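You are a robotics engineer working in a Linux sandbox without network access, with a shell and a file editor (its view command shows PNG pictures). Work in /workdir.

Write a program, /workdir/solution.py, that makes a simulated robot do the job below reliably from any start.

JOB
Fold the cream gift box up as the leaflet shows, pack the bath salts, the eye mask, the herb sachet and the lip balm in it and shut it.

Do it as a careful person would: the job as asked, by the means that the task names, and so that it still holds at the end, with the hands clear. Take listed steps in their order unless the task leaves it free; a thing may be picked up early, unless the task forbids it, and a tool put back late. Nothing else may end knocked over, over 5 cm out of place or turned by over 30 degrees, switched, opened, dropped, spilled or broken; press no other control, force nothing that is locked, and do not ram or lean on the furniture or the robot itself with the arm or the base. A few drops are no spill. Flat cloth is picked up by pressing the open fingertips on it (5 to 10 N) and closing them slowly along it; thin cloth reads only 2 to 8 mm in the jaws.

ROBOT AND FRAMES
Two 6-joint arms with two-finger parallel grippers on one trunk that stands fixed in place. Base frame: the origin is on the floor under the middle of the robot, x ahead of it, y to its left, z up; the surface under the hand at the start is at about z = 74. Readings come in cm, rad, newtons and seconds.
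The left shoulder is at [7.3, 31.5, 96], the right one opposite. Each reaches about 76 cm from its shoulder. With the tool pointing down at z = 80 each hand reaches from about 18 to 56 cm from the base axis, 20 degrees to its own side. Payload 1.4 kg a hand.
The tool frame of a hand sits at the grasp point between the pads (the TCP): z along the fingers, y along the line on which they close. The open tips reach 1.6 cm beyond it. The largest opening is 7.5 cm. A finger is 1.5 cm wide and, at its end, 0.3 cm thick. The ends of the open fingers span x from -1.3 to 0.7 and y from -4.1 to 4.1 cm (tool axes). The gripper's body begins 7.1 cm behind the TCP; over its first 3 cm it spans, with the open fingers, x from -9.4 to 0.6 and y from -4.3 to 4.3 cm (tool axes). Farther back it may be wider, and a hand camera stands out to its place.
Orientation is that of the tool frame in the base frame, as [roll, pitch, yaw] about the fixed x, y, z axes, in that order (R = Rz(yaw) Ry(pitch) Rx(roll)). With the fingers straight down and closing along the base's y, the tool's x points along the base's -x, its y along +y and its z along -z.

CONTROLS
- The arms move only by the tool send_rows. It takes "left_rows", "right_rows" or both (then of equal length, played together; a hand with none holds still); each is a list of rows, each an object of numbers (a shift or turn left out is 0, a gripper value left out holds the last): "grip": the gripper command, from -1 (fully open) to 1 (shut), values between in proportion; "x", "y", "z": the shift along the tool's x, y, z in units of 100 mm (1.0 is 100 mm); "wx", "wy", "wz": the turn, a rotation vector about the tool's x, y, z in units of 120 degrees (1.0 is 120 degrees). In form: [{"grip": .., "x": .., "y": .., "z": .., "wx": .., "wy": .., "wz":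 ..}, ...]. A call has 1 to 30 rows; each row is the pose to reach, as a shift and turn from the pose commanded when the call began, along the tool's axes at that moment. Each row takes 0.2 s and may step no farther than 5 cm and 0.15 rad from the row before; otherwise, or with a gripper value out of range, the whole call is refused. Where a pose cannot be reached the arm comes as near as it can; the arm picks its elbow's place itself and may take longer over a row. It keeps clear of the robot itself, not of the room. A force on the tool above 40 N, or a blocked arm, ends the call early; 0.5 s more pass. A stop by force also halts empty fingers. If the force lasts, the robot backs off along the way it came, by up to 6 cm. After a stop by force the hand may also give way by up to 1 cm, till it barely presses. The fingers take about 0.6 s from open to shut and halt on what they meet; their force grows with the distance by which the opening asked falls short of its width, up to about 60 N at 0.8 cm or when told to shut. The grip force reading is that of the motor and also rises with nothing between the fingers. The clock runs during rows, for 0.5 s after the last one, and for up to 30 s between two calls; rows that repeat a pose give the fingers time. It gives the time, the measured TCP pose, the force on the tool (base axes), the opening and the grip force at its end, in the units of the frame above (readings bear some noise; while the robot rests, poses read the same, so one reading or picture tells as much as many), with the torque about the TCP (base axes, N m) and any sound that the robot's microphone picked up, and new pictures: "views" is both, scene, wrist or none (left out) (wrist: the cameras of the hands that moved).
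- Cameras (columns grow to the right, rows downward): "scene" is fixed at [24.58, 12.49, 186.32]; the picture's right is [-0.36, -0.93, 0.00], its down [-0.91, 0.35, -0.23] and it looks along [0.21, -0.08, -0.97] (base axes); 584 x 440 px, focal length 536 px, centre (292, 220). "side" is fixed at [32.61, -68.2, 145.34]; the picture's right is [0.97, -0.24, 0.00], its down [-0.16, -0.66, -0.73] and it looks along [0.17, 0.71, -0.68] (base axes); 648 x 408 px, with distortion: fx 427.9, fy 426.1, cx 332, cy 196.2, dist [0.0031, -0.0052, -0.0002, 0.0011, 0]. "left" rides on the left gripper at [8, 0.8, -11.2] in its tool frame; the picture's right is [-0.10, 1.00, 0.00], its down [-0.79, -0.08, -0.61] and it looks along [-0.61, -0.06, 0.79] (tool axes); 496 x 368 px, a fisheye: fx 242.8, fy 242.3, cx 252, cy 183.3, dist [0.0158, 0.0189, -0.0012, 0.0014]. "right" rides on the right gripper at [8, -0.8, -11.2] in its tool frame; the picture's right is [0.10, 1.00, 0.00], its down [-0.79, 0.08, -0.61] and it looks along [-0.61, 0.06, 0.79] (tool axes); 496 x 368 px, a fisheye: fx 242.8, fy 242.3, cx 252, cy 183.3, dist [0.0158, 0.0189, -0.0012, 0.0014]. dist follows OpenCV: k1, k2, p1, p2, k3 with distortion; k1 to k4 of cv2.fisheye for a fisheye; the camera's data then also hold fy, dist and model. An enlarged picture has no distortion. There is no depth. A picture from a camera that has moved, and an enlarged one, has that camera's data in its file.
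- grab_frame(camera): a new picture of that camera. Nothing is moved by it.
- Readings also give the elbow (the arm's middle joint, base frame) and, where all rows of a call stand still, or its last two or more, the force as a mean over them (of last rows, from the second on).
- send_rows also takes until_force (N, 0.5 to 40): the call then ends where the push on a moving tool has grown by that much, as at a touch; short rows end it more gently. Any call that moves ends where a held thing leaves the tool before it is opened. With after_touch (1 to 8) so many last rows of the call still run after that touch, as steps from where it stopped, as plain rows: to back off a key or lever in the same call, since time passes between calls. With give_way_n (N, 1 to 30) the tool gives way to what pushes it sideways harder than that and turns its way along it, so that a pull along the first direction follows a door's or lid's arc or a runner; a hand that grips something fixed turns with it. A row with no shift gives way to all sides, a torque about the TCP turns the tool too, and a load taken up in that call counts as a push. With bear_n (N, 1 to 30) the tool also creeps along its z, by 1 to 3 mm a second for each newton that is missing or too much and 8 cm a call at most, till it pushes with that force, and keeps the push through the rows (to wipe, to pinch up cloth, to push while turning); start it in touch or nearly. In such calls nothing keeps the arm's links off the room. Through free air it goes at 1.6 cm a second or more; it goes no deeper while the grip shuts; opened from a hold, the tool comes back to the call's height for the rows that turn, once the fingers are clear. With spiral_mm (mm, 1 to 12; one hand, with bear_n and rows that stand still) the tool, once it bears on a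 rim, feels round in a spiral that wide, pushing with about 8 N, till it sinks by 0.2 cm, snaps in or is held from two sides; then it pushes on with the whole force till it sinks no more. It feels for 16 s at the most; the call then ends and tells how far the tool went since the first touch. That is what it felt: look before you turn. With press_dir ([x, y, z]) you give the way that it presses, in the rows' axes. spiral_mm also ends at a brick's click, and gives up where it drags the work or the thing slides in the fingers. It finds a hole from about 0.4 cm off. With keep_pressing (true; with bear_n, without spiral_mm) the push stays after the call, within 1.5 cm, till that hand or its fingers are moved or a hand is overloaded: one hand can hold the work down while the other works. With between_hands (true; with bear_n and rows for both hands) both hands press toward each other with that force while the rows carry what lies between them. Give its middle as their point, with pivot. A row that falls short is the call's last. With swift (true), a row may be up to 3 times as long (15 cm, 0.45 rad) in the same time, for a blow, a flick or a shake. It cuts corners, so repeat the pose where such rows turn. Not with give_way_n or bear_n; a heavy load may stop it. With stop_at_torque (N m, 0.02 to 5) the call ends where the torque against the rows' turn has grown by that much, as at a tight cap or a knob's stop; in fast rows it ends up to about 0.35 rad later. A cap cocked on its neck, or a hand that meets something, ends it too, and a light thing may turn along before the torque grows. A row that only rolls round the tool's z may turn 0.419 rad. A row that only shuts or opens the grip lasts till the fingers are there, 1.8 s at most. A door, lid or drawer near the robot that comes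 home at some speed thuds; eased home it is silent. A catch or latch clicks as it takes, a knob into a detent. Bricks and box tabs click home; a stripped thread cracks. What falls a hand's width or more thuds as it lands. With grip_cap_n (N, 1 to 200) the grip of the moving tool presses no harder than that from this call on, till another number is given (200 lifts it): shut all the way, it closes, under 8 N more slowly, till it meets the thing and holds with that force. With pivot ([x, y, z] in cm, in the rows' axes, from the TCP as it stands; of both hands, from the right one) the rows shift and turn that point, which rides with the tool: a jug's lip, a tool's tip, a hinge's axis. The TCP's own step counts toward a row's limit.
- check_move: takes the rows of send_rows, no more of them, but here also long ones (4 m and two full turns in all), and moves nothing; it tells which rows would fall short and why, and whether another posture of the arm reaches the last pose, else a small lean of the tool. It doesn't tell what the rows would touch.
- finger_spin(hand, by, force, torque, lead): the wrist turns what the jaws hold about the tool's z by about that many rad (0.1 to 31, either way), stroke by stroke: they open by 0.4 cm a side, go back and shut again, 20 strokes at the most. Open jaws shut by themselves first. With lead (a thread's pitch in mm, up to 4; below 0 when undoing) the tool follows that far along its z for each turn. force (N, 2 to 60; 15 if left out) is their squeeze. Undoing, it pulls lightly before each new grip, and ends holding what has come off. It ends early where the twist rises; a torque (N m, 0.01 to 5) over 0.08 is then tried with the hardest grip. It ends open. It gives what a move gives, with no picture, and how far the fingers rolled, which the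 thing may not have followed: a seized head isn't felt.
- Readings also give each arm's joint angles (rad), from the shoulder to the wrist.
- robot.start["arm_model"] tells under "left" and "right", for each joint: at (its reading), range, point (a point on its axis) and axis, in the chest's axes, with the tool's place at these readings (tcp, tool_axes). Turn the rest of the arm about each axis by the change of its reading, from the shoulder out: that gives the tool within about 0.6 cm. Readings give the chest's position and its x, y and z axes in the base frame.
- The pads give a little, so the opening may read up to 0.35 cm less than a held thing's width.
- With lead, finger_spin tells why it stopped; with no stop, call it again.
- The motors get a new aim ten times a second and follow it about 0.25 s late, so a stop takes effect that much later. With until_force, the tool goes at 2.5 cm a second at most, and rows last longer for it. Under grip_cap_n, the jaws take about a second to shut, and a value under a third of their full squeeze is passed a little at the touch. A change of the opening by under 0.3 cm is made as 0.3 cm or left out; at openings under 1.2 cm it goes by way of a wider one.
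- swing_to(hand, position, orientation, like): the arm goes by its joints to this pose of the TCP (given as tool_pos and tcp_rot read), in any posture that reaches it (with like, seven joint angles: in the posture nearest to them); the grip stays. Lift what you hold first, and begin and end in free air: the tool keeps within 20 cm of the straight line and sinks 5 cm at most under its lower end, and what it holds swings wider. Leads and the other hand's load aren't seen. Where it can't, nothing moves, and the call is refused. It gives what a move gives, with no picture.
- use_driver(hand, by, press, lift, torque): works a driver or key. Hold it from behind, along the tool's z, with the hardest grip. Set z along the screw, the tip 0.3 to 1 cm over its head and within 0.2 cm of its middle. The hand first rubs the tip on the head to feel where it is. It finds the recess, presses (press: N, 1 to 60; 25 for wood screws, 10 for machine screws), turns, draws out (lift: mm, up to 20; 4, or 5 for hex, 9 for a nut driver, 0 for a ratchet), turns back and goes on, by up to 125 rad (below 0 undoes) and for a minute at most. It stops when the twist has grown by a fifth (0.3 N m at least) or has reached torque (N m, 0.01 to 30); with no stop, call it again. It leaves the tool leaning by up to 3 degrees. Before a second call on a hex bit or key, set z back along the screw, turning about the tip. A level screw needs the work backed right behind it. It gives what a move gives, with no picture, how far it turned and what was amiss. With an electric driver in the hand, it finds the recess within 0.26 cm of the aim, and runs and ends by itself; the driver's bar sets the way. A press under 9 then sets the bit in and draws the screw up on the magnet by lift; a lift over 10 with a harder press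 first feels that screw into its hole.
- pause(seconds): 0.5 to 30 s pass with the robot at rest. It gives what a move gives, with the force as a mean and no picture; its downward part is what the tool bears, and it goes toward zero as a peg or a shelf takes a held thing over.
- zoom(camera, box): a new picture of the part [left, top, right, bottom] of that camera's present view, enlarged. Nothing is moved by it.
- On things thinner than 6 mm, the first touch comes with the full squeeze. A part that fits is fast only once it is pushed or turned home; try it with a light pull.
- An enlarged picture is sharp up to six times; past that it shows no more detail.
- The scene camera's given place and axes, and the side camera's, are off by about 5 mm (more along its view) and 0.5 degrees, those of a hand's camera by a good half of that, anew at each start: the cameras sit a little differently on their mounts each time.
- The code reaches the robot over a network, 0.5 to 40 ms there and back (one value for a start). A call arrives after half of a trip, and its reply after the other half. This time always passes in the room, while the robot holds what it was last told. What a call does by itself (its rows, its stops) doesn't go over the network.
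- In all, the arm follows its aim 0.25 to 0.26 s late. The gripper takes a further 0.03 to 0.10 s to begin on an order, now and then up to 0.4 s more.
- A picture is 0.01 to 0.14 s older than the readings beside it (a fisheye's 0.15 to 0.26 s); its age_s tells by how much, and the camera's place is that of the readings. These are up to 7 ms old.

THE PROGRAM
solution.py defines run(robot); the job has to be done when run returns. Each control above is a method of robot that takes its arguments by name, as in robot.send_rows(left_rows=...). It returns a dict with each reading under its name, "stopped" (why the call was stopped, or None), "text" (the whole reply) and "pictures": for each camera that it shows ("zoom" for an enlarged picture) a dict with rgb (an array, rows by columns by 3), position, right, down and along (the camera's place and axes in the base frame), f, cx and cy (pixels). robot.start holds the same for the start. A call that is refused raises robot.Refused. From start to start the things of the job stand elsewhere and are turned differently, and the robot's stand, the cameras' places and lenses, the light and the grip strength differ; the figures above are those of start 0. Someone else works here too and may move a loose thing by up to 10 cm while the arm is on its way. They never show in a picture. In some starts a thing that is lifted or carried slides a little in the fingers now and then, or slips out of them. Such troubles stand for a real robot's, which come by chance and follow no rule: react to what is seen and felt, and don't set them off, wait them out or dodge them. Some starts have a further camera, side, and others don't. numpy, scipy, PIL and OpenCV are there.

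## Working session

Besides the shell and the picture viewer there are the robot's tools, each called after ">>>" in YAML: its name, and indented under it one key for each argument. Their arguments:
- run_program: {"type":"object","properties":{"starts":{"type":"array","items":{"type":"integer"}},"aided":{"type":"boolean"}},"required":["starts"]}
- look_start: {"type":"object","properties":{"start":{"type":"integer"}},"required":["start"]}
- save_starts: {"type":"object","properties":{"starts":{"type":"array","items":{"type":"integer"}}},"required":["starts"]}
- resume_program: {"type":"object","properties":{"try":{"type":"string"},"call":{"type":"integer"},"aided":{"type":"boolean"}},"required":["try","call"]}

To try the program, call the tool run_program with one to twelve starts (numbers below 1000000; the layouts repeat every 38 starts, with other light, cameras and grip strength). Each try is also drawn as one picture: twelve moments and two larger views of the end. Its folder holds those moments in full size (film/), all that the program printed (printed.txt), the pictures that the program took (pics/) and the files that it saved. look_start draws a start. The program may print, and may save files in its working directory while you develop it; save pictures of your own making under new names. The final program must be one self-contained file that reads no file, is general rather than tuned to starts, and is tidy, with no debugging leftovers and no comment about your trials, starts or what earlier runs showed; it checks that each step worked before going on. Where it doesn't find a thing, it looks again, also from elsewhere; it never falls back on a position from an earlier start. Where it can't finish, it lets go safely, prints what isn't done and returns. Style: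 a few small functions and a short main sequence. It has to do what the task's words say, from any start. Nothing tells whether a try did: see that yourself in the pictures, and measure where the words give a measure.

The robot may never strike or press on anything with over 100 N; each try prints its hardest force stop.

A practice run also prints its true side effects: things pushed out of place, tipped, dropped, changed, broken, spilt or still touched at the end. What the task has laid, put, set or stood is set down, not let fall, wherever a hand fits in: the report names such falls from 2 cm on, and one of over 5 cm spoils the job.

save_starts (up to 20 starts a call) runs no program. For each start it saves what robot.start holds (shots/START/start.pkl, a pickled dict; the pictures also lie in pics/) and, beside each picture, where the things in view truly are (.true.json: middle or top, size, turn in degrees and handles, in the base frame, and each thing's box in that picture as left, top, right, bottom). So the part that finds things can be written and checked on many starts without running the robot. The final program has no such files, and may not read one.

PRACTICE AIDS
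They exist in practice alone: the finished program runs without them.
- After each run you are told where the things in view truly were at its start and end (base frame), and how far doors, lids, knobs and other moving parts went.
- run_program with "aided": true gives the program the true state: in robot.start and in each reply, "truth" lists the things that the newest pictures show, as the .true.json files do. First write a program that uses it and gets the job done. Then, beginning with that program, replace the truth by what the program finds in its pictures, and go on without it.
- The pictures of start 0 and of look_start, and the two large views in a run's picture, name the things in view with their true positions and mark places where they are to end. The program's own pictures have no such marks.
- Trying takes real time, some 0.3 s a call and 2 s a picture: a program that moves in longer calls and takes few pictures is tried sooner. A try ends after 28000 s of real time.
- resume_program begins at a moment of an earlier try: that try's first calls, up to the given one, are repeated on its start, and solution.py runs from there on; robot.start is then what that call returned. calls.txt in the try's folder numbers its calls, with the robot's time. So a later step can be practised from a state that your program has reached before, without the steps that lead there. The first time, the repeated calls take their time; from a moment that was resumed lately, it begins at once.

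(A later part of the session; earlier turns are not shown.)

>>> run_program:
  starts: [2018,2019,2020,2021,2022,2023,2024,2025,2026,2027,2028,2029]

```text
start 2018: the program ran to its end; ended at 1339 s after 791 calls; force stops 0; side effects: none; picture: runs/133_start2018/film.png
truly, at the start (base frame, cm): cream gift box middle [52.8, -7.5, 74.1], turned 157.0 degrees; bath salts middle [52.0, 25.0, 76.2], turned -54.0 degrees; cream gift box inside top [52.7, -7.6, 74.3], turned 157.0 degrees; eye mask middle [58.6, 28.8, 76.1], turned -59.0 degrees; herb sachet middle [71.4, 37.0, 76.1], turned -60.0 degrees; lip balm middle [64.8, 33.2, 76.2], turned -53.0 degrees; cream gift box right back ear middle [38.5, -12.6, 74.1], turned to 0.0 degrees (shut 90.0, open 0.0); cream gift box right side middle [42.6, -3.1, 74.1], turned to 0.0 degrees (shut 90.0, open 0.0); cream gift box right lid wing middle [35.4, -22.3, 74.1], turned to 0.0 degrees (shut 90.0, open 0.0); cream gift box right front ear middle [46.8, 6.6, 74.1], turned to -0.0 degrees (shut 90.0, open 0.0); cream gift box back wall middle [48.7, -17.0, 74.1], turned to -0.0 degrees (shut 90.0, open 0.0); cream gift box lid middle [44.8, -26.1, 74.1], turned to 0.0 degrees (shut 90.0, open 0.0); cream gift box front wall middle [56.9, 2.1, 74.1], turned to -0.0 degrees (shut 90.0, open 0.0); cream gift box wall top middle [58.0, 4.6, 74.1], turned to -0.0 degrees (shut 90.0, open 0.0); cream gift box inner wall middle [59.1, 7.1, 74.1], turned to 0.0 degrees (shut 90.0, open 0.0); gift board middle [61.6, 31.2, 74.6], turned -57.0 degrees
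truly, at the end (base frame, cm): cream gift box middle [35.8, -9.2, 74.1], turned 179.0 degrees; bath salts middle [31.6, -12.3, 75.3], turned -2.0 degrees; cream gift box inside top [35.8, -9.4, 74.3], turned 179.0 degrees; eye mask middle [39.7, -12.3, 75.2], turned -1.0 degrees; herb sachet middle [32.2, -6.0, 75.2], turned -2.0 degrees; lip balm middle [39.9, -6.3, 75.3], turned -2.0 degrees; cream gift box right back ear middle [29.8, -16.7, 76.6], turned to 89.4 degrees (shut 90.0, open 0.0); cream gift box back wall middle [35.7, -17.2, 76.6], turned to 87.6 degrees (shut 90.0, open 0.0); cream gift box left back ear middle [41.6, -16.9, 76.6], turned to 89.4 degrees (shut 90.0, open 0.0); cream gift box right lid wing middle [27.5, -9.5, 76.8], turned to 87.9 degrees (shut 90.0, open 0.0); cream gift box lid middle [35.8, -9.9, 78.7], turned to 95.0 degrees (shut 90.0, open 0.0); cream gift box right side middle [27.1, -9.0, 76.6], turned to 89.7 degrees (shut 90.0, open 0.0); cream gift box left lid wing middle [44.0, -9.8, 76.8], turned to 88.8 degrees (shut 90.0, open 0.0); gift board middle [61.6, 31.2, 74.6], turned -57.0 degrees; cream gift box left side middle [44.5, -9.4, 76.6], turned to 89.7 degrees (shut 90.0, open 0.0)
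truly, parts that move: cream gift box right back ear turns from 90 (shut) to 0 (open) degrees: 0 at the start, -4.5 to 151.4 on the way, 89.4 at the end; cream gift box right side turns from 90 (shut) to 0 (open) degrees: 0 at the start, 0 to 136.7 on the way, 89.7 at the end; cream gift box right lid wing turns from 90 (shut) to 0 (open) degrees: 0 at the start, 0 to 151.9 on the way, 87.9 at the end; cream gift box right front ear turns from 90 (shut) to 0 (open) degrees: -0 at the start, -4.5 to 155.1 on the way, 89.6 at the end; cream gift box back wall turns from 90 (shut) to 0 (open) degrees: -0 at the start, -6.1 to 90.5 on the way, 87.6 at the end; cream gift box lid turns from 90 (shut) to 0 (open) degrees: 0 at the start, -0.4 to 95 on the way, 95 at the end; cream gift box front wall turns from 90 (shut) to 0 (open) degrees: -0 at the start, -1 to 90.5 on the way, 89.5 at the end; cream gift box wall top turns from 90 (shut) to 0 (open) degrees: -0 at the start, -0.2 to 80.8 on the way, 80.5 at the end
The box is folded, packed and shut.

start 2019: the program ran to its end; ended at 1353 s after 795 calls; force stops 0; side effects: none; picture: runs/133_start2019/film.png
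truly, at the start (base frame, cm): cream gift box middle [42.6, -17.1, 74.1], turned 142.0 degrees; bath salts middle [56.5, 17.0, 76.2], turned 76.0 degrees; cream gift box inside top [42.5, -17.2, 74.3], turned 142.0 degrees; eye mask middle [49.3, 19.6, 76.1], turned 71.0 degrees; herb sachet middle [34.8, 24.0, 76.1], turned 70.0 degrees; lip balm middle [41.9, 21.4, 76.2], turned 77.0 degrees; cream gift box right side middle [33.9, -10.2, 74.1], turned to 0.0 degrees (shut 90.0, open 0.0); cream gift box right back ear middle [27.5, -18.3, 74.1], turned to 0.0 degrees (shut 90.0, open 0.0); cream gift box right front ear middle [40.5, -1.9, 74.1], turned to -0.0 degrees (shut 90.0, open 0.0); gift board middle [45.6, 20.3, 74.6], turned 73.0 degrees; cream gift box back wall middle [36.2, -25.2, 74.1], turned to -0.0 degrees (shut 90.0, open 0.0); cream gift box front wall middle [49.1, -8.9, 74.1], turned to -0.0 degrees (shut 90.0, open 0.0); cream gift box wall top middle [50.8, -6.7, 74.1], turned to -0.0 degrees (shut 90.0, open 0.0); cream gift box right lid wing middle [22.0, -26.9, 74.1], turned to 0.0 degrees (shut 90.0, open 0.0); cream gift box inner wall middle [52.5, -4.6, 74.1], turned to 0.0 degrees (shut 90.0, open 0.0); cream gift box lid middle [30.1, -32.9, 74.1], turned to -0.0 degrees (shut 90.0, open 0.0)
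truly, at the end (base frame, cm): cream gift box middle [42.8, -8.3, 74.1], turned 144.0 degrees; bath salts middle [37.9, -8.7, 75.3], turned -37.0 degrees; cream gift box inside top [42.7, -8.4, 74.3], turned 144.0 degrees; eye mask middle [41.4, -3.4, 75.2], turned 143.0 degrees; herb sachet middle [43.9, -13.0, 75.2], turned -37.0 degrees; lip balm middle [47.7, -8.0, 75.3], turned 143.0 degrees; cream gift box left back ear middle [43.1, -17.9, 76.6], turned to 89.5 degrees (shut 90.0, open 0.0); cream gift box back wall middle [38.1, -14.7, 76.6], turned to 87.6 degrees (shut 90.0, open 0.0); gift board middle [45.6, 20.3, 74.6], turned 73.0 degrees; cream gift box right back ear middle [33.5, -10.9, 76.6], turned to 89.6 degrees (shut 90.0, open 0.0); cream gift box lid middle [42.4, -8.8, 78.7], turned to 95.0 degrees (shut 90.0, open 0.0); cream gift box left lid wing middle [49.2, -13.5, 76.8], turned to 88.8 degrees (shut 90.0, open 0.0); cream gift box left side middle [49.8, -13.4, 76.6], turned to 89.7 degrees (shut 90.0, open 0.0); cream gift box right lid wing middle [35.9, -3.8, 76.8], turned to 88.8 degrees (shut 90.0, open 0.0)
truly, parts that move: cream gift box right side turns from 90 (shut) to 0 (open) degrees: 0 at the start, 0 to 135.9 on the way, 89.7 at the end; cream gift box right back ear turns from 90 (shut) to 0 (open) degrees: 0 at the start, -2.8 to 153.7 on the way, 89.6 at the end; cream gift box right front ear turns from 90 (shut) to 0 (open) degrees: -0 at the start, -2.8 to 152.5 on the way, 89.6 at the end; cream gift box back wall turns from 90 (shut) to 0 (open) degrees: -0 at the start, -1.7 to 90.5 on the way, 87.6 at the end; cream gift box front wall turns from 90 (shut) to 0 (open) degrees: -0 at the start, -7.5 to 90.5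 on the way, 89.5 at the end; cream gift box wall top turns from 90 (shut) to 0 (open) degrees: -0 at the start, -0.3 to 80.9 on the way, 80.6 at the end; cream gift box right lid wing turns from 90 (shut) to 0 (open) degrees: 0 at the start, 0 to 153.8 on the way, 88.8 at the end; cream gift box inner wall turns from 90 (shut) to 0 (open) degrees: 0 at the start, 0 to 127.6 on the way, 98.4 at the end
The box is folded, packed and shut.

start 2020: the program ran to its end; ended at 1353 s after 759 calls; force stops 0; side effects: none; picture: runs/133_start2020/film.png
truly, at the start (base frame, cm): cream gift box middle [40.0, -19.8, 74.1], turned 164.0 degrees; bath salts middle [53.9, 15.9, 76.2], turned 100.0 degrees; cream gift box inside top [39.9, -20.0, 74.3], turned 164.0 degrees; eye mask middle [46.4, 15.3, 76.1], turned 95.0 degrees; herb sachet middle [31.3, 13.4, 76.1], turned 94.0 degrees; lip balm middle [38.9, 14.0, 76.2], turned 101.0 degrees; gift board middle [42.6, 14.5, 74.6], turned 97.0 degrees; cream gift box right side middle [29.3, -16.8, 74.1], turned to 0.0 degrees (shut 90.0, open 0.0); cream gift box front wall middle [42.8, -9.8, 74.1], turned to -0.0 degrees (shut 90.0, open 0.0); cream gift box right front ear middle [32.2, -6.7, 74.1], turned to -0.0 degrees (shut 90.0, open 0.0); cream gift box back wall middle [37.1, -29.8, 74.1], turned to -0.0 degrees (shut 90.0, open 0.0); cream gift box right back ear middle [26.5, -26.7, 74.1], turned to 0.0 degrees (shut 90.0, open 0.0); cream gift box wall top middle [43.6, -7.2, 74.1], turned to -0.0 degrees (shut 90.0, open 0.0); cream gift box inner wall middle [44.3, -4.5, 74.1], turned to 0.0 degrees (shut 90.0, open 0.0); cream gift box left side middle [50.7, -22.9, 74.1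], turned to 0.0 degrees (shut 90.0, open 0.0); cream gift box left front ear middle [53.5, -12.8, 74.1], turned to -0.0 degrees (shut 90.0, open 0.0)
truly, at the end (base frame, cm): cream gift box middle [38.6, -9.1, 74.1], turned 177.0 degrees; bath salts middle [41.9, -12.4, 75.3], turned 178.0 degrees; cream gift box inside top [38.5, -9.3, 74.3], turned 177.0 degrees; eye mask middle [34.4, -5.9, 75.2], turned 177.0 degrees; cream gift box right back ear middle [32.3, -16.4, 76.6], turned to 89.5 degrees (shut 90.0, open 0.0); cream gift box back wall middle [38.2, -17.1, 76.6], turned to 87.6 degrees (shut 90.0, open 0.0); cream gift box left back ear middle [44.1, -17.0, 76.6], turned to 89.4 degrees (shut 90.0, open 0.0); gift board middle [42.7, 14.5, 74.6], turned 97.0 degrees; cream gift box right lid wing middle [30.3, -9.2, 76.8], turned to 87.9 degrees (shut 90.0, open 0.0); cream gift box lid middle [38.5, -9.8, 78.7], turned to 95.0 degrees (shut 90.0, open 0.0); cream gift box right side middle [29.9, -8.7, 76.6], turned to 89.7 degrees (shut 90.0, open 0.0); cream gift box left lid wing middle [46.8, -10.0, 76.8], turned to 88.7 degrees (shut 90.0, open 0.0); cream gift box left side middle [47.2, -9.5, 76.6], turned to 89.7 degrees (shut 90.0, open 0.0)
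truly, parts that move: cream gift box right side turns from 90 (shut) to 0 (open) degrees: 0 at the start, 0 to 138.2 on the way, 89.7 at the end; cream gift box front wall turns from 90 (shut) to 0 (open) degrees: -0 at the start, -4.5 to 90.5 on the way, 89.5 at the end; cream gift box right front ear turns from 90 (shut) to 0 (open) degrees: -0 at the start, -7.7 to 152.5 on the way, 89.6 at the end; cream gift box back wall turns from 90 (shut) to 0 (open) degrees: -0 at the start, -1.7 to 90.5 on the way, 87.6 at the end; cream gift box right back ear turns from 90 (shut) to 0 (open) degrees: 0 at the start, -7.6 to 150.1 on the way, 89.5 at the end; cream gift box wall top turns from 90 (shut) to 0 (open) degrees: -0 at the start, -0.2 to 81.6 on the way, 79.7 at the end; cream gift box inner wall turns from 90 (shut) to 0 (open) degrees: 0 at the start, 0 to 128.1 on the way, 99.3 at the end; cream gift box left side turns from 90 (shut) to 0 (open) degrees: 0 at the start, 0 to 138.4 on the way, 89.7 at the end
The box is folded, packed and shut.

start 2021: the program ran to its end; ended at 1383 s after 822 calls; force stops 0; side effects: none; picture: runs/133_start2021/film.png
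truly, at the start (base frame, cm): cream gift box middle [51.0, -16.0, 74.1], turned 176.0 degrees; bath salts middle [51.1, 16.9, 76.2], turned -62.0 degrees; cream gift box inside top [51.0, -16.2, 74.3], turned 176.0 degrees; eye mask middle [58.2, 19.7, 76.1], turned -67.0 degrees; herb sachet middle [71.9, 26.2, 76.1], turned -68.0 degrees; lip balm middle [64.9, 23.3, 76.2], turned -61.0 degrees; cream gift box right side middle [40.0, -15.2, 74.1], turned to 0.0 degrees (shut 90.0, open 0.0); cream gift box right front ear middle [40.7, -4.7, 74.1], turned to -0.0 degrees (shut 90.0, open 0.0); cream gift box right back ear middle [39.2, -25.5, 74.1], turned to 0.0 degrees (shut 90.0, open 0.0); cream gift box front wall middle [51.8, -5.7, 74.1], turned to -0.0 degrees (shut 90.0, open 0.0); cream gift box wall top middle [52.0, -2.9, 74.1], turned to -0.0 degrees (shut 90.0, open 0.0); cream gift box inner wall middle [52.2, -0.1, 74.1], turned to 0.0 degrees (shut 90.0, open 0.0); cream gift box back wall middle [50.3, -26.4, 74.1], turned to -0.0 degrees (shut 90.0, open 0.0); cream gift box right lid wing middle [39.5, -35.8, 74.1], turned to 0.0 degrees (shut 90.0, open 0.0); cream gift box left side middle [62.1, -16.8, 74.1], turned to 0.0 degrees (shut 90.0, open 0.0); cream gift box left front ear middle [62.9, -6.4, 74.1], turned to -0.0 degrees (shut 90.0, open 0.0)
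truly, at the end (base frame, cm): cream gift box middle [37.5, -9.1, 74.1], turned 180.0 degrees; bath salts middle [33.5, -12.4, 75.3], turned -1.0 degrees; cream gift box inside top [37.5, -9.3, 74.3], turned 180.0 degrees; eye mask middle [41.1, -11.9, 75.2], turned 0.0 degrees; herb sachet middle [33.6, -6.0, 75.2], turned -1.0 degrees; lip balm middle [41.5, -6.3, 75.3], turned -3.0 degrees; cream gift box right back ear middle [31.5, -16.7, 76.6], turned to 89.4 degrees (shut 90.0, open 0.0); cream gift box back wall middle [37.4, -17.1, 76.6], turned to 87.6 degrees (shut 90.0, open 0.0); cream gift box left back ear middle [43.3, -16.8, 76.6], turned to 89.4 degrees (shut 90.0, open 0.0); cream gift box right lid wing middle [29.2, -9.5, 76.8], turned to 87.9 degrees (shut 90.0, open 0.0); cream gift box right side middle [28.8, -9.0, 76.6], turned to 89.7 degrees (shut 90.0, open 0.0); cream gift box lid middle [37.5, -9.8, 78.7], turned to 95.0 degrees (shut 90.0, open 0.0); cream gift box left lid wing middle [45.7, -9.7, 76.8], turned to 88.3 degrees (shut 90.0, open 0.0); cream gift box left side middle [46.1, -9.2, 76.6], turned to 89.7 degrees (shut 90.0, open 0.0)
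truly, parts that move: cream gift box right side turns from 90 (shut) to 0 (open) degrees: 0 at the start, 0 to 137.3 on the way, 89.7 at the end; cream gift box right front ear turns from 90 (shut) to 0 (open) degrees: -0 at the start, -5.8 to 147.6 on the way, 89.6 at the end; cream gift box right back ear turns from 90 (shut) to 0 (open) degrees: 0 at the start, -5.8 to 145.9 on the way, 89.4 at the end; cream gift box front wall turns from 90 (shut) to 0 (open) degrees: -0 at the start, -6.1 to 90.6 on the way, 89.5 at the end; cream gift box wall top turns from 90 (shut) to 0 (open) degrees: -0 at the start, -0.2 to 81.4 on the way, 80.9 at the end; cream gift box inner wall turns from 90 (shut) to 0 (open) degrees: 0 at the start, 0 to 132.6 on the way, 98.1 at the end; cream gift box back wall turns from 90 (shut) to 0 (open) degrees: -0 at the start, -1.6 to 90.5 on the way, 87.6 at the end; cream gift box right lid wing turns from 90 (shut) to 0 (open) degrees: 0 at the start, 0 to 147.3 on the way, 87.9 at the end
The box is folded, packed and shut.

start 2022: the program ran to its end; ended at 1460 s after 805 calls; force stops 0; side effects: none; picture: runs/133_start2022/film.png
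truly, at the start (base frame, cm): cream gift box middle [29.3, -6.5, 74.1], turned 177.0 degrees; bath salts middle [62.2, 38.1, 76.2], turned 126.0 degrees; cream gift box inside top [29.3, -6.6, 74.3], turned 177.0 degrees; eye mask middle [55.5, 34.3, 76.1], turned 121.0 degrees; herb sachet middle [42.7, 26.1, 76.1], turned 120.0 degrees; lip balm middle [49.3, 29.9, 76.2], turned 127.0 degrees; cream gift box front wall middle [29.8, 3.9, 74.1], turned to -0.0 degrees (shut 90.0, open 0.0); cream gift box wall top middle [30.0, 6.7, 74.1], turned to -0.0 degrees (shut 90.0, open 0.0); cream gift box inner wall middle [30.1, 9.4, 74.1], turned to 0.0 degrees (shut 90.0, open 0.0); cream gift box right front ear middle [18.7, 4.6, 74.1], turned to -0.0 degrees (shut 90.0, open 0.0); cream gift box right side middle [18.2, -5.9, 74.1], turned to -0.0 degrees (shut 90.0, open 0.0); cream gift box left front ear middle [40.9, 3.4, 74.1], turned to -0.0 degrees (shut 90.0, open 0.0); cream gift box left side middle [40.4, -7.0, 74.1], turned to -0.0 degrees (shut 90.0, open 0.0); cream gift box back wall middle [28.7, -16.8, 74.1], turned to -0.0 degrees (shut 90.0, open 0.0); cream gift box right back ear middle [17.7, -16.2, 74.1], turned to 0.0 degrees (shut 90.0, open 0.0); gift board middle [52.5, 31.9, 74.6], turned 123.0 degrees
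truly, at the end (base frame, cm): cream gift box middle [41.8, -8.3, 74.1], turned 143.0 degrees; bath salts middle [46.4, -7.6, 75.3], turned 142.0 degrees; cream gift box inside top [41.7, -8.4, 74.3], turned 143.0 degrees; eye mask middle [40.6, -3.1, 75.2], turned 142.0 degrees; herb sachet middle [36.8, -8.4, 75.2], turned 142.0 degrees; lip balm middle [43.2, -13.1, 75.3], turned 142.0 degrees; cream gift box left back ear middle [41.9, -17.9, 76.6], turned to 89.4 degrees (shut 90.0, open 0.0); cream gift box back wall middle [37.0, -14.7, 76.6], turned to 87.6 degrees (shut 90.0, open 0.0); cream gift box right back ear middle [32.5, -10.7, 76.6], turned to 89.4 degrees (shut 90.0, open 0.0); gift board middle [52.6, 31.9, 74.6], turned 123.0 degrees; cream gift box lid middle [41.4, -8.9, 78.7], turned to 95.0 degrees (shut 90.0, open 0.0); cream gift box left lid wing middle [48.1, -13.7, 76.8], turned to 88.6 degrees (shut 90.0, open 0.0); cream gift box left side middle [48.7, -13.6, 76.6], turned to 89.7 degrees (shut 90.0, open 0.0); cream gift box right lid wing middle [35.0, -3.7, 76.8], turned to 88.2 degrees (shut 90.0, open 0.0); cream gift box right side middle [34.9, -3.0, 76.6], turned to 89.7 degrees (shut 90.0, open 0.0)
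truly, parts that move: cream gift box front wall turns from 90 (shut) to 0 (open) degrees: -0 at the start, -2.4 to 90.5 on the way, 89.5 at the end; cream gift box wall top turns from 90 (shut) to 0 (open) degrees: -0 at the start, -0.1 to 81.9 on the way, 81.5 at the end; cream gift box inner wall turns from 90 (shut) to 0 (open) degrees: 0 at the start, 0 to 127.3 on the way, 97.5 at the end; cream gift box right front ear turns from 90 (shut) to 0 (open) degrees: -0 at the start, -10.8 to 152 on the way, 89.6 at the end; cream gift box right side turns from 90 (shut) to 0 (open) degrees: -0 at the start, -0 to 139.7 on the way, 89.7 at the end; cream gift box left front ear turns from 90 (shut) to 0 (open) degrees: -0 at the start, -11.1 to 141 on the way, 89.6 at the end; cream gift box left side turns from 90 (shut) to 0 (open) degrees: -0 at the start, -0 to 139.9 on the way, 89.7 at the end; cream gift box back wall turns from 90 (shut) to 0 (open) degrees: -0 at the start, -3.2 to 90.5 on the way, 87.6 at the end
The box is folded, packed and shut.

start 2023: the program ran to its end; ended at 1354 s after 790 calls; force stops 0; side effects: none; picture: runs/133_start2023/film.png
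truly, at the start (base frame, cm): cream gift box middle [49.5, -14.8, 74.1], turned -143.0 degrees; bath salts middle [50.3, 33.1, 76.2], turned -176.0 degrees; cream gift box inside top [49.6, -14.9, 74.3], turned -143.0 degrees; eye mask middle [50.0, 25.5, 76.1], turned 179.0 degrees; herb sachet middle [50.2, 10.3, 76.1], turned 178.0 degrees; lip balm middle [50.5, 17.9, 76.2], turned -175.0 degrees; cream gift box right front ear middle [34.3, -13.1, 74.1], turned to -0.0 degrees (shut 90.0, open 0.0); cream gift box inner wall middle [39.9, -2.1, 74.1], turned to 0.0 degrees (shut 90.0, open 0.0); cream gift box wall top middle [41.6, -4.3, 74.1], turned to -0.0 degrees (shut 90.0, open 0.0); cream gift box front wall middle [43.3, -6.5, 74.1], turned to -0.0 degrees (shut 90.0, open 0.0); cream gift box right side middle [40.7, -21.5, 74.1], turned to 0.0 degrees (shut 90.0, open 0.0); cream gift box left front ear middle [52.0, 0.3, 74.1], turned to -0.0 degrees (shut 90.0, open 0.0); cream gift box right back ear middle [46.9, -29.7, 74.1], turned to 0.0 degrees (shut 90.0, open 0.0); cream gift box left side middle [58.4, -8.1, 74.1], turned to 0.0 degrees (shut 90.0, open 0.0); cream gift box back wall middle [55.8, -23.1, 74.1], turned to -0.0 degrees (shut 90.0, open 0.0); gift board middle [50.5, 21.7, 74.6], turned -179.0 degrees
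truly, at the end (base frame, cm): cream gift box middle [42.1, -7.5, 74.1], turned 141.0 degrees; bath salts middle [47.0, -7.2, 75.3], turned 140.0 degrees; cream gift box inside top [42.0, -7.6, 74.3], turned 141.0 degrees; eye mask middle [41.2, -2.6, 75.2], turned 141.0 degrees; herb sachet middle [42.8, -12.2, 75.2], turned 141.0 degrees; lip balm middle [37.2, -7.6, 75.3], turned 140.0 degrees; cream gift box left back ear middle [41.9, -17.1, 76.6], turned to 89.4 degrees (shut 90.0, open 0.0); cream gift box back wall middle [37.1, -13.7, 76.6], turned to 87.6 degrees (shut 90.0, open 0.0); cream gift box right back ear middle [32.7, -9.7, 76.6], turned to 89.5 degrees (shut 90.0, open 0.0); gift board middle [50.5, 21.7, 74.6], turned -179.0 degrees; cream gift box lid middle [41.7, -8.0, 78.7], turned to 95.0 degrees (shut 90.0, open 0.0); cream gift box left lid wing middle [48.2, -13.0, 76.8], turned to 88.8 degrees (shut 90.0, open 0.0); cream gift box left side middle [48.8, -12.9, 76.6], turned to 89.7 degrees (shut 90.0, open 0.0)
truly, parts that move: cream gift box right front ear turns from 90 (shut) to 0 (open) degrees: -0 at the start, -4.8 to 147.9 on the way, 89.6 at the end; cream gift box inner wall turns from 90 (shut) to 0 (open) degrees: 0 at the start, 0 to 123.1 on the way, 98.9 at the end; cream gift box wall top turns from 90 (shut) to 0 (open) degrees: -0 at the start, -0.3 to 80.4 on the way, 80.1 at the end; cream gift box front wall turns from 90 (shut) to 0 (open) degrees: -0 at the start, -5.3 to 90.6 on the way, 89.5 at the end; cream gift box right side turns from 90 (shut) to 0 (open) degrees: 0 at the start, 0 to 136.9 on the way, 89.7 at the end; cream gift box left front ear turns from 90 (shut) to 0 (open) degrees: -0 at the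 start, -11.1 to 141.1 on the way, 89.6 at the end; cream gift box right back ear turns from 90 (shut) to 0 (open) degrees: 0 at the start, -4.8 to 147.4 on the way, 89.5 at the end; cream gift box left side turns from 90 (shut) to 0 (open) degrees: 0 at the start, 0 to 139.8 on the way, 89.7 at the end
Taking it up again: the tuck flap doesn't get behind the front wall
The box is folded, packed and shut.

start 2024: the program ran to its end; ended at 1239 s after 720 calls; force stops 0; side effects: none; picture: runs/133_start2024/film.png
truly, at the start (base frame, cm): cream gift box middle [42.8, -19.5, 74.1], turned -176.0 degrees; bath salts middle [58.3, 3.0, 76.2], turned 45.0 degrees; cream gift box inside top [42.9, -19.6, 74.3], turned -176.0 degrees; eye mask middle [53.5, 8.9, 76.1], turned 40.0 degrees; herb sachet middle [43.3, 20.1, 76.1], turned 39.0 degrees; lip balm middle [48.1, 14.2, 76.2], turned 46.0 degrees; cream gift box right side middle [31.8, -20.3, 74.1], turned to 0.0 degrees (shut 90.0, open 0.0); cream gift box right front ear middle [31.0, -9.8, 74.1], turned to -0.0 degrees (shut 90.0, open 0.0); cream gift box right back ear middle [32.5, -30.6, 74.1], turned to 0.0 degrees (shut 90.0, open 0.0); cream gift box front wall middle [42.1, -9.1, 74.1], turned to -0.0 degrees (shut 90.0, open 0.0); cream gift box wall top middle [41.9, -6.3, 74.1], turned to -0.0 degrees (shut 90.0, open 0.0); cream gift box inner wall middle [41.7, -3.6, 74.1], turned to 0.0 degrees (shut 90.0, open 0.0); cream gift box back wall middle [43.6, -29.8, 74.1], turned to -0.0 degrees (shut 90.0, open 0.0); gift board middle [50.6, 11.4, 74.6], turned 42.0 degrees; cream gift box right lid wing middle [34.3, -40.7, 74.1], turned to 0.0 degrees (shut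 90.0, open 0.0); cream gift box left side middle [53.9, -18.6, 74.1], turned to 0.0 degrees (shut 90.0, open 0.0)
truly, at the end (base frame, cm): cream gift box middle [41.6, -8.0, 74.1], turned 143.0 degrees; bath salts middle [46.0, -6.9, 75.3], turned -36.0 degrees; cream gift box inside top [41.5, -8.2, 74.3], turned 143.0 degrees; eye mask middle [42.7, -12.9, 75.2], turned -37.0 degrees; herb sachet middle [40.2, -3.3, 75.2], turned -37.0 degrees; lip balm middle [36.6, -8.4, 75.3], turned -37.0 degrees; cream gift box left back ear middle [41.7, -17.7, 76.6], turned to 89.4 degrees (shut 90.0, open 0.0); cream gift box back wall middle [36.8, -14.5, 76.6], turned to 87.6 degrees (shut 90.0, open 0.0); cream gift box right back ear middle [32.3, -10.6, 76.6], turned to 89.4 degrees (shut 90.0, open 0.0); cream gift box lid middle [41.1, -8.6, 78.7], turned to 95.0 degrees (shut 90.0, open 0.0); cream gift box left lid wing middle [47.9, -13.4, 76.8], turned to 88.7 degrees (shut 90.0, open 0.0); cream gift box left side middle [48.5, -13.2, 76.6], turned to 89.7 degrees (shut 90.0, open 0.0); cream gift box right lid wing middle [34.7, -3.5, 76.8], turned to 87.9 degrees (shut 90.0, open 0.0)
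truly, parts that move: cream gift box right side turns from 90 (shut) to 0 (open) degrees: 0 at the start, 0 to 137.2 on the way, 89.7 at the end; cream gift box right front ear turns from 90 (shut) to 0 (open) degrees: -0 at the start, -5.5 to 150.8 on the way, 89.6 at the end; cream gift box right back ear turns from 90 (shut) to 0 (open) degrees: 0 at the start, -5.5 to 146.7 on the way, 89.4 at the end; cream gift box front wall turns from 90 (shut) to 0 (open) degrees: -0 at the start, -2.4 to 90.6 on the way, 89.5 at the end; cream gift box wall top turns from 90 (shut) to 0 (open) degrees: -0 at the start, -0.2 to 81.7 on the way, 80.8 at the end; cream gift box inner wall turns from 90 (shut) to 0 (open) degrees: 0 at the start, 0 to 124.2 on the way, 98.2 at the end; cream gift box back wall turns from 90 (shut) to 0 (open) degrees: -0 at the start, -1.7 to 90.5 on the way, 87.6 at the end; cream gift box right lid wing turns from 90 (shut) to 0 (open) degrees: 0 at the start, 0 to 147.6 on the way, 87.9 at the end
The box is folded, packed and shut.

start 2025: the program ran to its end; ended at 1375 s after 785 calls; force stops 0; side effects: none; picture: runs/133_start2025/film.png
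truly, at the start (base frame, cm): cream gift box middle [33.0, -10.9, 74.1], turned 165.0 degrees; bath salts middle [34.1, 39.1, 76.2], turned -174.0 degrees; cream gift box inside top [33.0, -11.1, 74.3], turned 165.0 degrees; eye mask middle [34.0, 31.5, 76.1], turned -179.0 degrees; herb sachet middle [34.8, 16.3, 76.1], turned 180.0 degrees; lip balm middle [34.8, 23.9, 76.2], turned -173.0 degrees; cream gift box right front ear middle [25.1, 2.1, 74.1], turned to -0.0 degrees (shut 90.0, open 0.0); cream gift box front wall middle [35.8, -0.9, 74.1], turned to -0.0 degrees (shut 90.0, open 0.0); cream gift box wall top middle [36.5, 1.8, 74.1], turned to -0.0 degrees (shut 90.0, open 0.0); cream gift box inner wall middle [37.2, 4.4, 74.1], turned to 0.0 degrees (shut 90.0, open 0.0); cream gift box right side middle [22.3, -8.0, 74.1], turned to -0.0 degrees (shut 90.0, open 0.0); gift board middle [34.6, 27.7, 74.6], turned -177.0 degrees; cream gift box left front ear middle [46.5, -3.7, 74.1], turned to -0.0 degrees (shut 90.0, open 0.0); cream gift box right back ear middle [19.6, -18.0, 74.1], turned to 0.0 degrees (shut 90.0, open 0.0); cream gift box left side middle [43.8, -13.9, 74.1], turned to 0.0 degrees (shut 90.0, open 0.0); cream gift box back wall middle [30.3, -21.0, 74.1], turned to -0.0 degrees (shut 90.0, open 0.0)
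truly, at the end (base frame, cm): cream gift box middle [42.1, -8.5, 74.1], turned 143.0 degrees; bath salts middle [43.3, -12.9, 75.3], turned 143.0 degrees; cream gift box inside top [42.0, -8.6, 74.3], turned 143.0 degrees; eye mask middle [40.9, -3.7, 75.2], turned 143.0 degrees; herb sachet middle [46.9, -8.3, 75.2], turned 142.0 degrees; lip balm middle [37.5, -9.0, 75.3], turned 142.0 degrees; gift board middle [34.6, 27.7, 74.6], turned -177.0 degrees; cream gift box left back ear middle [42.3, -18.1, 76.6], turned to 89.4 degrees (shut 90.0, open 0.0); cream gift box back wall middle [37.3, -14.9, 76.6], turned to 87.6 degrees (shut 90.0, open 0.0); cream gift box right back ear middle [32.8, -11.0, 76.6], turned to 89.4 degrees (shut 90.0, open 0.0); cream gift box lid middle [41.7, -9.1, 78.7], turned to 95.0 degrees (shut 90.0, open 0.0); cream gift box left lid wing middle [48.4, -13.9, 76.8], turned to 88.2 degrees (shut 90.0, open 0.0); cream gift box left side middle [49.0, -13.7, 76.6], turned to 89.7 degrees (shut 90.0, open 0.0); cream gift box right lid wing middle [35.2, -3.9, 76.8], turned to 87.9 degrees (shut 90.0, open 0.0); cream gift box right side middle [35.2, -3.3, 76.6], turned to 89.7 degrees (shut 90.0, open 0.0)
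truly, parts that move: cream gift box right front ear turns from 90 (shut) to 0 (open) degrees: -0 at the start, -7.3 to 150.4 on the way, 89.6 at the end; cream gift box front wall turns from 90 (shut) to 0 (open) degrees: -0 at the start, -0.5 to 90.6 on the way, 89.5 at the end; cream gift box wall top turns from 90 (shut) to 0 (open) degrees: -0 at the start, -0.2 to 80.5 on the way, 80.2 at the end; cream gift box inner wall turns from 90 (shut) to 0 (open) degrees: 0 at the start, 0 to 123.3 on the way, 98.8 at the end; cream gift box right side turns from 90 (shut) to 0 (open) degrees: -0 at the start, -0 to 138.1 on the way, 89.7 at the end; cream gift box left front ear turns from 90 (shut) to 0 (open) degrees: -0 at the start, -11.8 to 138.2 on the way, 89.6 at the end; cream gift box right back ear turns from 90 (shut) to 0 (open) degrees: 0 at the start, -7.3 to 148.9 on the way, 89.4 at the end; cream gift box left side turns from 90 (shut) to 0 (open) degrees: 0 at the start, 0 to 140.2 on the way, 89.7 at the end
Taking it up again: a move was stopped: row 2 (row 2: the arm would meet the other arm; short by 1.0 cm and 0.035 rad)
The box is folded, packed and shut.

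start 2026: the program ran to its end; ended at 1918 s after 1141 calls; force stops 1, the hardest at 40 N; side effects: none; picture: runs/133_start2026/film.png
truly, at the start (base frame, cm): cream gift box middle [45.4, -19.2, 74.1], turned 169.0 degrees; bath salts middle [37.4, 13.2, 76.2], turned -76.0 degrees; cream gift box inside top [45.4, -19.4, 74.3], turned 169.0 degrees; eye mask middle [44.9, 14.3, 76.1], turned -81.0 degrees; herb sachet middle [59.9, 17.2, 76.1], turned -82.0 degrees; lip balm middle [52.3, 16.1, 76.2], turned -75.0 degrees; gift board middle [48.6, 15.4, 74.6], turned -79.0 degrees; cream gift box right side middle [34.5, -17.2, 74.1], turned to 0.0 degrees (shut 90.0, open 0.0); cream gift box right front ear middle [36.4, -6.9, 74.1], turned to -0.0 degrees (shut 90.0, open 0.0); cream gift box right back ear middle [32.6, -27.3, 74.1], turned to 0.0 degrees (shut 90.0, open 0.0); cream gift box inner wall middle [48.3, -3.6, 74.1], turned to 0.0 degrees (shut 90.0, open 0.0); cream gift box front wall middle [47.3, -9.0, 74.1], turned to -0.0 degrees (shut 90.0, open 0.0); cream gift box wall top middle [47.8, -6.3, 74.1], turned to -0.0 degrees (shut 90.0, open 0.0); cream gift box back wall middle [43.5, -29.4, 74.1], turned to -0.0 degrees (shut 90.0, open 0.0); cream gift box right lid wing middle [31.7, -37.6, 74.1], turned to 0.0 degrees (shut 90.0, open 0.0); cream gift box lid middle [41.7, -39.1, 74.1], turned to 0.0 degrees (shut 90.0, open 0.0)
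truly, at the end (base frame, cm): cream gift box middle [40.1, -8.3, 74.1], turned 165.0 degrees; bath salts middle [44.4, -6.8, 75.3], turned 167.0 degrees; cream gift box inside top [40.1, -8.4, 74.3], turned 165.0 degrees; eye mask middle [36.6, -4.6, 75.2], turned -15.0 degrees; herb sachet middle [42.6, -13.7, 75.2], turned -18.0 degrees; lip balm middle [35.7, -10.7, 75.3], turned -13.0 degrees; cream gift box lid flap middle [37.4, -18.6, 93.4], turned to 70.6 degrees (shut 90.0, open 0.0); cream gift box lid middle [37.1, -19.7, 85.2], turned to 35.1 degrees (shut 90.0, open 0.0); cream gift box right lid wing middle [29.2, -15.7, 85.7], turned to 77.3 degrees (shut 90.0, open 0.0); cream gift box left lid wing middle [45.5, -20.0, 85.7], turned to 88.6 degrees (shut 90.0, open 0.0); cream gift box back wall middle [37.7, -17.5, 76.0], turned to 49.3 degrees (shut 90.0, open 0.0); cream gift box right back ear middle [32.4, -14.2, 76.7], turned to 86.8 degrees (shut 90.0, open 0.0); cream gift box left back ear middle [43.9, -17.3, 76.7], turned to 85.9 degrees (shut 90.0, open 0.0); gift board middle [49.2, 18.9, 74.6], turned -73.0 degrees; cream gift box right side middle [31.7, -6.0, 76.6], turned to 88.6 degrees (shut 90.0, open 0.0); cream gift box left side middle [48.5, -10.5, 76.6], turned to 88.7 degrees (shut 90.0, open 0.0)
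truly, parts that move: cream gift box right side turns from 90 (shut) to 0 (open) degrees: 0 at the start, 0 to 139.3 on the way, 88.6 at the end; cream gift box right front ear turns from 90 (shut) to 0 (open) degrees: -0 at the start, -10 to 149.9 on the way, 89.9 at the end; cream gift box right back ear turns from 90 (shut) to 0 (open) degrees: 0 at the start, -9.9 to 149.3 on the way, 86.8 at the end; cream gift box inner wall turns from 90 (shut) to 0 (open) degrees: 0 at the start, 0 to 121.9 on the way, 99.1 at the end; cream gift box front wall turns from 90 (shut) to 0 (open) degrees: -0 at the start, -3.6 to 93.4 on the way, 89.5 at the end; cream gift box wall top turns from 90 (shut) to 0 (open) degrees: -0 at the start, -0.3 to 80.5 on the way, 79.9 at the end; cream gift box back wall turns from 90 (shut) to 0 (open) degrees: -0 at the start, -1.7 to 90.5 on the way, 49.3 at the end; cream gift box right lid wing turns from 90 (shut) to 0 (open) degrees: 0 at the start, -1.4 to 152.6 on the way, 77.3 at the end
Taking it up again: the tuck flap doesn't get behind the front wall
Taking it up again: the tuck flap doesn't get behind the front wall
Taking it up again: the tuck flap doesn't get behind the front wall
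Stopped: the tuck flap doesn't get behind the front wall. Not done: shutting the lid, pressing the lid home.

start 2027: the program ran to its end; ended at 3002 s after 1769 calls; force stops 0; side effects: none; picture: runs/133_start2027/film.png
truly, at the start (base frame, cm): cream gift box middle [43.2, -8.8, 74.1], turned -178.0 degrees; bath salts middle [74.2, 24.4, 76.2], turned 116.0 degrees; cream gift box inside top [43.2, -9.0, 74.3], turned -178.0 degrees; eye mask middle [67.0, 21.8, 76.1], turned 111.0 degrees; herb sachet middle [53.1, 15.7, 76.1], turned 110.0 degrees; lip balm middle [60.2, 18.4, 76.2], turned 117.0 degrees; cream gift box right side middle [32.1, -9.2, 74.1], turned to 0.0 degrees (shut 90.0, open 0.0); cream gift box right front ear middle [31.7, 1.3, 74.1], turned to -0.0 degrees (shut 90.0, open 0.0); cream gift box right back ear middle [32.4, -19.5, 74.1], turned to 0.0 degrees (shut 90.0, open 0.0); cream gift box front wall middle [42.8, 1.5, 74.1], turned to -0.0 degrees (shut 90.0, open 0.0); cream gift box wall top middle [42.7, 4.3, 74.1], turned to -0.0 degrees (shut 90.0, open 0.0); cream gift box inner wall middle [42.6, 7.1, 74.1], turned to 0.0 degrees (shut 90.0, open 0.0); cream gift box back wall middle [43.5, -19.2, 74.1], turned to -0.0 degrees (shut 90.0, open 0.0); cream gift box right lid wing middle [33.8, -29.7, 74.1], turned to 0.0 degrees (shut 90.0, open 0.0); cream gift box left side middle [54.3, -8.4, 74.1], turned to 0.0 degrees (shut 90.0, open 0.0); cream gift box left front ear middle [53.9, 2.0, 74.1], turned to -0.0 degrees (shut 90.0, open 0.0)
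truly, at the end (base frame, cm): cream gift box middle [38.1, -10.6, 74.1], turned -169.0 degrees; bath salts middle [74.2, 24.4, 76.2], turned 116.0 degrees; cream gift box inside top [38.2, -10.7, 74.3], turned -169.0 degrees; eye mask middle [67.0, 21.8, 76.1], turned 111.0 degrees; herb sachet middle [53.1, 15.7, 76.1], turned 110.0 degrees; lip balm middle [60.2, 18.4, 76.2], turned 117.0 degrees; cream gift box right lid wing middle [32.1, -32.4, 76.6], turned to 0.0 degrees (shut 90.0, open 0.0); cream gift box lid flap middle [43.7, -39.2, 78.3], turned to -0.0 degrees (shut 90.0, open 0.0); cream gift box lid middle [42.0, -30.2, 76.6], turned to -2.2 degrees (shut 90.0, open 0.0); cream gift box right back ear middle [33.9, -19.3, 76.5], turned to 85.8 degrees (shut 90.0, open 0.0); cream gift box back wall middle [40.1, -20.7, 74.7], turned to 12.6 degrees (shut 90.0, open 0.0); cream gift box left lid wing middle [51.9, -28.5, 76.6], turned to 0.0 degrees (shut 90.0, open 0.0); cream gift box right side middle [29.7, -12.2, 76.6], turned to 91.1 degrees (shut 90.0, open 0.0); cream gift box left back ear middle [45.5, -17.3, 76.6], turned to 79.6 degrees (shut 90.0, open 0.0); cream gift box right front ear middle [31.1, -4.2, 76.5], turned to 89.6 degrees (shut 90.0, open 0.0); cream gift box left side middle [46.7, -8.9, 76.6], turned to 89.3 degrees (shut 90.0, open 0.0)
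truly, parts that move: cream gift box right side turns from 90 (shut) to 0 (open) degrees: 0 at the start, 0 to 136.4 on the way, 91.1 at the end; cream gift box right front ear turns from 90 (shut) to 0 (open) degrees: -0 at the start, -4 to 146.4 on the way, 89.6 at the end; cream gift box right back ear turns from 90 (shut) to 0 (open) degrees: 0 at the start, -4 to 147.7 on the way, 85.8 at the end; cream gift box front wall turns from 90 (shut) to 0 (open) degrees: -0 at the start, -6 to 90.6 on the way, 89.4 at the end; cream gift box wall top turns from 90 (shut) to 0 (open) degrees: -0 at the start, -0.2 to 91.1 on the way, 89 at the end; cream gift box inner wall turns from 90 (shut) to 0 (open) degrees: 0 at the start, 0 to 120.9 on the way, 90.1 at the end; cream gift box back wall turns from 90 (shut) to 0 (open) degrees: -0 at the start, -1.6 to 41.4 on the way, 12.6 at the end; cream gift box right lid wing turns from 90 (shut) to 0 (open) degrees: 0 at the start, 0 to 0.1 on the way, 0 at the end
Taking it up again: the front doesn't stay up
Taking it up again: the inner doesn't stay folded
Taking it up again: the inner doesn't stay folded
Stopped: the front doesn't stay up. Not done: rolling the front wall over till its tabs click, folding the back wall up, folding the lid's wings and flap in, checking the front wall, packing the gifts, shutting the lid, pressing the lid home.

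start 2028: the program ran to its end; ended at 1489 s after 849 calls; force stops 0; side effects: none; picture: runs/133_start2028/film.png
truly, at the start (base frame, cm): cream gift box middle [35.9, -18.1, 74.1], turned -176.0 degrees; bath salts middle [63.8, 8.5, 76.2], turned 78.0 degrees; cream gift box inside top [35.9, -18.3, 74.3], turned -176.0 degrees; eye mask middle [56.6, 10.9, 76.1], turned 73.0 degrees; herb sachet middle [41.9, 14.9, 76.1], turned 72.0 degrees; lip balm middle [49.1, 12.5, 76.2], turned 79.0 degrees; cream gift box front wall middle [35.1, -7.7, 74.1], turned to -0.0 degrees (shut 90.0, open 0.0); cream gift box right side middle [24.8, -18.9, 74.1], turned to 0.0 degrees (shut 90.0, open 0.0); cream gift box back wall middle [36.6, -28.5, 74.1], turned to -0.0 degrees (shut 90.0, open 0.0); cream gift box left side middle [47.0, -17.3, 74.1], turned to 0.0 degrees (shut 90.0, open 0.0); cream gift box wall top middle [34.9, -5.0, 74.1], turned to -0.0 degrees (shut 90.0, open 0.0); cream gift box right front ear middle [24.0, -8.4, 74.1], turned to -0.0 degrees (shut 90.0, open 0.0); cream gift box left front ear middle [46.2, -6.8, 74.1], turned to -0.0 degrees (shut 90.0, open 0.0); cream gift box inner wall middle [34.7, -2.2, 74.1], turned to 0.0 degrees (shut 90.0, open 0.0); cream gift box right back ear middle [25.6, -29.2, 74.1], turned to 0.0 degrees (shut 90.0, open 0.0); cream gift box left back ear middle [47.7, -27.6, 74.1], turned to 0.0 degrees (shut 90.0, open 0.0)
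truly, at the end (base frame, cm): cream gift box middle [41.9, -8.7, 74.1], turned 142.0 degrees; bath salts middle [46.6, -8.8, 75.3], turned 142.0 degrees; cream gift box inside top [41.8, -8.8, 74.3], turned 142.0 degrees; eye mask middle [37.0, -9.0, 75.2], turned -37.0 degrees; herb sachet middle [42.3, -13.6, 75.2], turned -39.0 degrees; lip balm middle [40.7, -4.4, 75.3], turned 141.0 degrees; cream gift box left back ear middle [41.8, -18.3, 76.6], turned to 89.5 degrees (shut 90.0, open 0.0); cream gift box back wall middle [36.9, -15.0, 76.6], turned to 87.6 degrees (shut 90.0, open 0.0); cream gift box right back ear middle [32.5, -11.0, 76.6], turned to 89.4 degrees (shut 90.0, open 0.0); cream gift box lid middle [41.4, -9.2, 78.7], turned to 95.0 degrees (shut 90.0, open 0.0); cream gift box left lid wing middle [48.1, -14.1, 76.8], turned to 88.7 degrees (shut 90.0, open 0.0); cream gift box left side middle [48.7, -14.0, 76.6], turned to 89.7 degrees (shut 90.0, open 0.0); cream gift box right lid wing middle [35.1, -3.9, 76.8], turned to 87.9 degrees (shut 90.0, open 0.0); cream gift box right side middle [35.1, -3.3, 76.6], turned to 89.7 degrees (shut 90.0, open 0.0)
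truly, parts that move: cream gift box front wall turns from 90 (shut) to 0 (open) degrees: -0 at the start, -2 to 90.6 on the way, 89.5 at the end; cream gift box right side turns from 90 (shut) to 0 (open) degrees: 0 at the start, 0 to 140.3 on the way, 89.7 at the end; cream gift box back wall turns from 90 (shut) to 0 (open) degrees: -0 at the start, -1.6 to 90.5 on the way, 87.6 at the end; cream gift box left side turns from 90 (shut) to 0 (open) degrees: 0 at the start, 0 to 139 on the way, 89.7 at the end; cream gift box wall top turns from 90 (shut) to 0 (open) degrees: -0 at the start, -0.3 to 79.6 on the way, 79.2 at the end; cream gift box right front ear turns from 90 (shut) to 0 (open) degrees: -0 at the start, -12 to 150.6 on the way, 89.6 at the end; cream gift box left front ear turns from 90 (shut) to 0 (open) degrees: -0 at the start, -9.3 to 135.4 on the way, 89.6 at the end; cream gift box inner wall turns from 90 (shut) to 0 (open) degrees: 0 at the start, 0 to 129.1 on the way, 99.8 at the end
The box is folded, packed and shut.

start 2029: the program ran to its end; ended at 1367 s after 813 calls; force stops 0; side effects: none; picture: runs/133_start2029/film.png
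truly, at the start (base frame, cm): cream gift box middle [41.4, -5.6, 74.1], turned 176.0 degrees; bath salts middle [44.3, 23.8, 76.2], turned -63.0 degrees; cream gift box inside top [41.4, -5.8, 74.3], turned 176.0 degrees; eye mask middle [51.4, 26.5, 76.1], turned -68.0 degrees; herb sachet middle [65.3, 32.7, 76.1], turned -69.0 degrees; lip balm middle [58.2, 30.0, 76.2], turned -62.0 degrees; cream gift box right side middle [30.3, -4.8, 74.1], turned to -0.0 degrees (shut 90.0, open 0.0); cream gift box right front ear middle [31.2, 5.7, 74.1], turned to -0.0 degrees (shut 90.0, open 0.0); cream gift box right back ear middle [29.5, -15.1, 74.1], turned to 0.0 degrees (shut 90.0, open 0.0); cream gift box front wall middle [42.2, 4.7, 74.1], turned to -0.0 degrees (shut 90.0, open 0.0); cream gift box back wall middle [40.6, -16.0, 74.1], turned to -0.0 degrees (shut 90.0, open 0.0); cream gift box wall top middle [42.4, 7.5, 74.1], turned to -0.0 degrees (shut 90.0, open 0.0); cream gift box right lid wing middle [29.8, -25.3, 74.1], turned to 0.0 degrees (shut 90.0, open 0.0); cream gift box inner wall middle [42.7, 10.2, 74.1], turned to 0.0 degrees (shut 90.0, open 0.0); cream gift box lid middle [39.8, -25.8, 74.1], turned to 0.0 degrees (shut 90.0, open 0.0); cream gift box left side middle [52.5, -6.5, 74.1], turned to 0.0 degrees (shut 90.0, open 0.0)
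truly, at the end (base frame, cm): cream gift box middle [41.6, -9.4, 74.1], turned 141.0 degrees; cream gift box inside top [41.5, -9.5, 74.3], turned 141.0 degrees; eye mask middle [40.8, -4.6, 75.2], turned -40.0 degrees; herb sachet middle [46.1, -9.1, 75.2], turned -40.0 degrees; lip balm middle [37.0, -9.5, 75.3], turned -40.0 degrees; cream gift box left back ear middle [41.3, -19.0, 76.6], turned to 89.4 degrees (shut 90.0, open 0.0); cream gift box back wall middle [36.5, -15.6, 76.6], turned to 87.6 degrees (shut 90.0, open 0.0); cream gift box right back ear middle [32.2, -11.5, 76.6], turned to 89.4 degrees (shut 90.0, open 0.0); gift board middle [54.8, 28.4, 74.6], turned -66.0 degrees; cream gift box lid middle [41.1, -9.9, 78.7], turned to 95.0 degrees (shut 90.0, open 0.0); cream gift box left lid wing middle [47.6, -15.0, 76.8], turned to 88.6 degrees (shut 90.0, open 0.0); cream gift box left side middle [48.3, -14.9, 76.6], turned to 89.7 degrees (shut 90.0, open 0.0); cream gift box right lid wing middle [34.9, -4.5, 76.8], turned to 88.5 degrees (shut 90.0, open 0.0); cream gift box right side middle [34.9, -3.9, 76.6], turned to 89.7 degrees (shut 90.0, open 0.0)
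truly, parts that move: cream gift box right side turns from 90 (shut) to 0 (open) degrees: -0 at the start, -0 to 137.5 on the way, 89.7 at the end; cream gift box right front ear turns from 90 (shut) to 0 (open) degrees: -0 at the start, -6.1 to 147.7 on the way, 89.6 at the end; cream gift box right back ear turns from 90 (shut) to 0 (open) degrees: 0 at the start, -6 to 150.3 on the way, 89.4 at the end; cream gift box front wall turns from 90 (shut) to 0 (open) degrees: -0 at the start, -0.3 to 90.5 on the way, 89.5 at the end; cream gift box back wall turns from 90 (shut) to 0 (open) degrees: -0 at the start, -3.5 to 90.5 on the way, 87.6 at the end; cream gift box wall top turns from 90 (shut) to 0 (open) degrees: -0 at the start, -0.2 to 82.1 on the way, 81.9 at the end; cream gift box right lid wing turns from 90 (shut) to 0 (open) degrees: 0 at the start, 0 to 152.7 on the way, 88.5 at the end; cream gift box inner wall turns from 90 (shut) to 0 (open) degrees: 0 at the start, 0 to 122 on the way, 97.2 at the end
The box is folded, packed and shut.
```

```bash
cd /workdir; cat tools/sheet.py; ls runs/133_start2026/pics | grep png | tail -60 | tr '\n' ' '; echo; grep -n -i "stop\|click" runs/133_start2026/calls.txt | cut -c1-200 | head; sed -n 1,3p runs/133_start2026/calls.txt | cut -c1-300
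```

```text
"""sheet.py RUN START FROM TO [kind] [cols]"""
import sys,glob,cv2,numpy as np
d=glob.glob('/workdir/runs/%03d_start%s'%(int(sys.argv[1]),sys.argv[2]))[0]; a,b=map(int,sys.argv[3:5]); kind=sys.argv[5] if sys.argv[5:] else ''
cols=int(sys.argv[6]) if sys.argv[6:] else 5; W=1500//cols
num=lambda p:int(p.split('/')[-1].split('_')[0])
T=[]
for p in sorted(glob.glob(d+'/pics/*%s*.png'%kind),key=num):
    if a<=num(p)<=b:
        im=cv2.imread(p)
        if 'zoom' in p: H,w=im.shape[:2]; im=im[H//8:-H//8,w//8:-w//8]
        im=cv2.resize(im,(W,W*3//4),interpolation=cv2.INTER_AREA); cv2.putText(im,p.split('/')[-1][:-4],(4,16),0,.5,(0,255,255),1); T.append(im)
while len(T)%cols: T.append(T[0]*0)
cv2.imwrite('/tmp/m.png',np.vstack([np.hstack(T[i:i+cols]) for i in range(0,len(T),cols)]))
700_zoom.png 702_zoom.png 703_right.png 715_right.png 716_zoom.png 718_zoom.png 720_zoom.png 721_right.png 731_right.png 732_zoom.png 735_zoom.png 740_right.png 752_right.png 753_zoom.png 765_right.png 766_zoom.png 769_left.png 781_left.png 782_zoom.png 794_left.png 795_zoom.png 797_left.png 809_left.png 810_zoom.png 820_left.png 821_zoom.png 823_left.png 836_left.png 837_zoom.png 850_left.png 851_zoom.png 856_zoom.png 858_zoom.png 859_right.png 861_zoom.png 862_right.png 864_zoom.png 865_right.png 867_zoom.png 868_right.png 871_zoom.png 872_left.png 876_zoom.png 877_right.png 916_zoom.png 917_left.png 960_zoom.png 961_zoom.png 962_zoom.png 964_left.png 965_zoom.png 967_zoom.png 969_zoom.png 970_left.png 979_left.png 980_zoom.png 983_zoom.png 984_left.png 987_zoom.png 988_right.png 
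1 5.1 s send_rows
2 9.5 s send_rows
3 14.7 s send_rows
```

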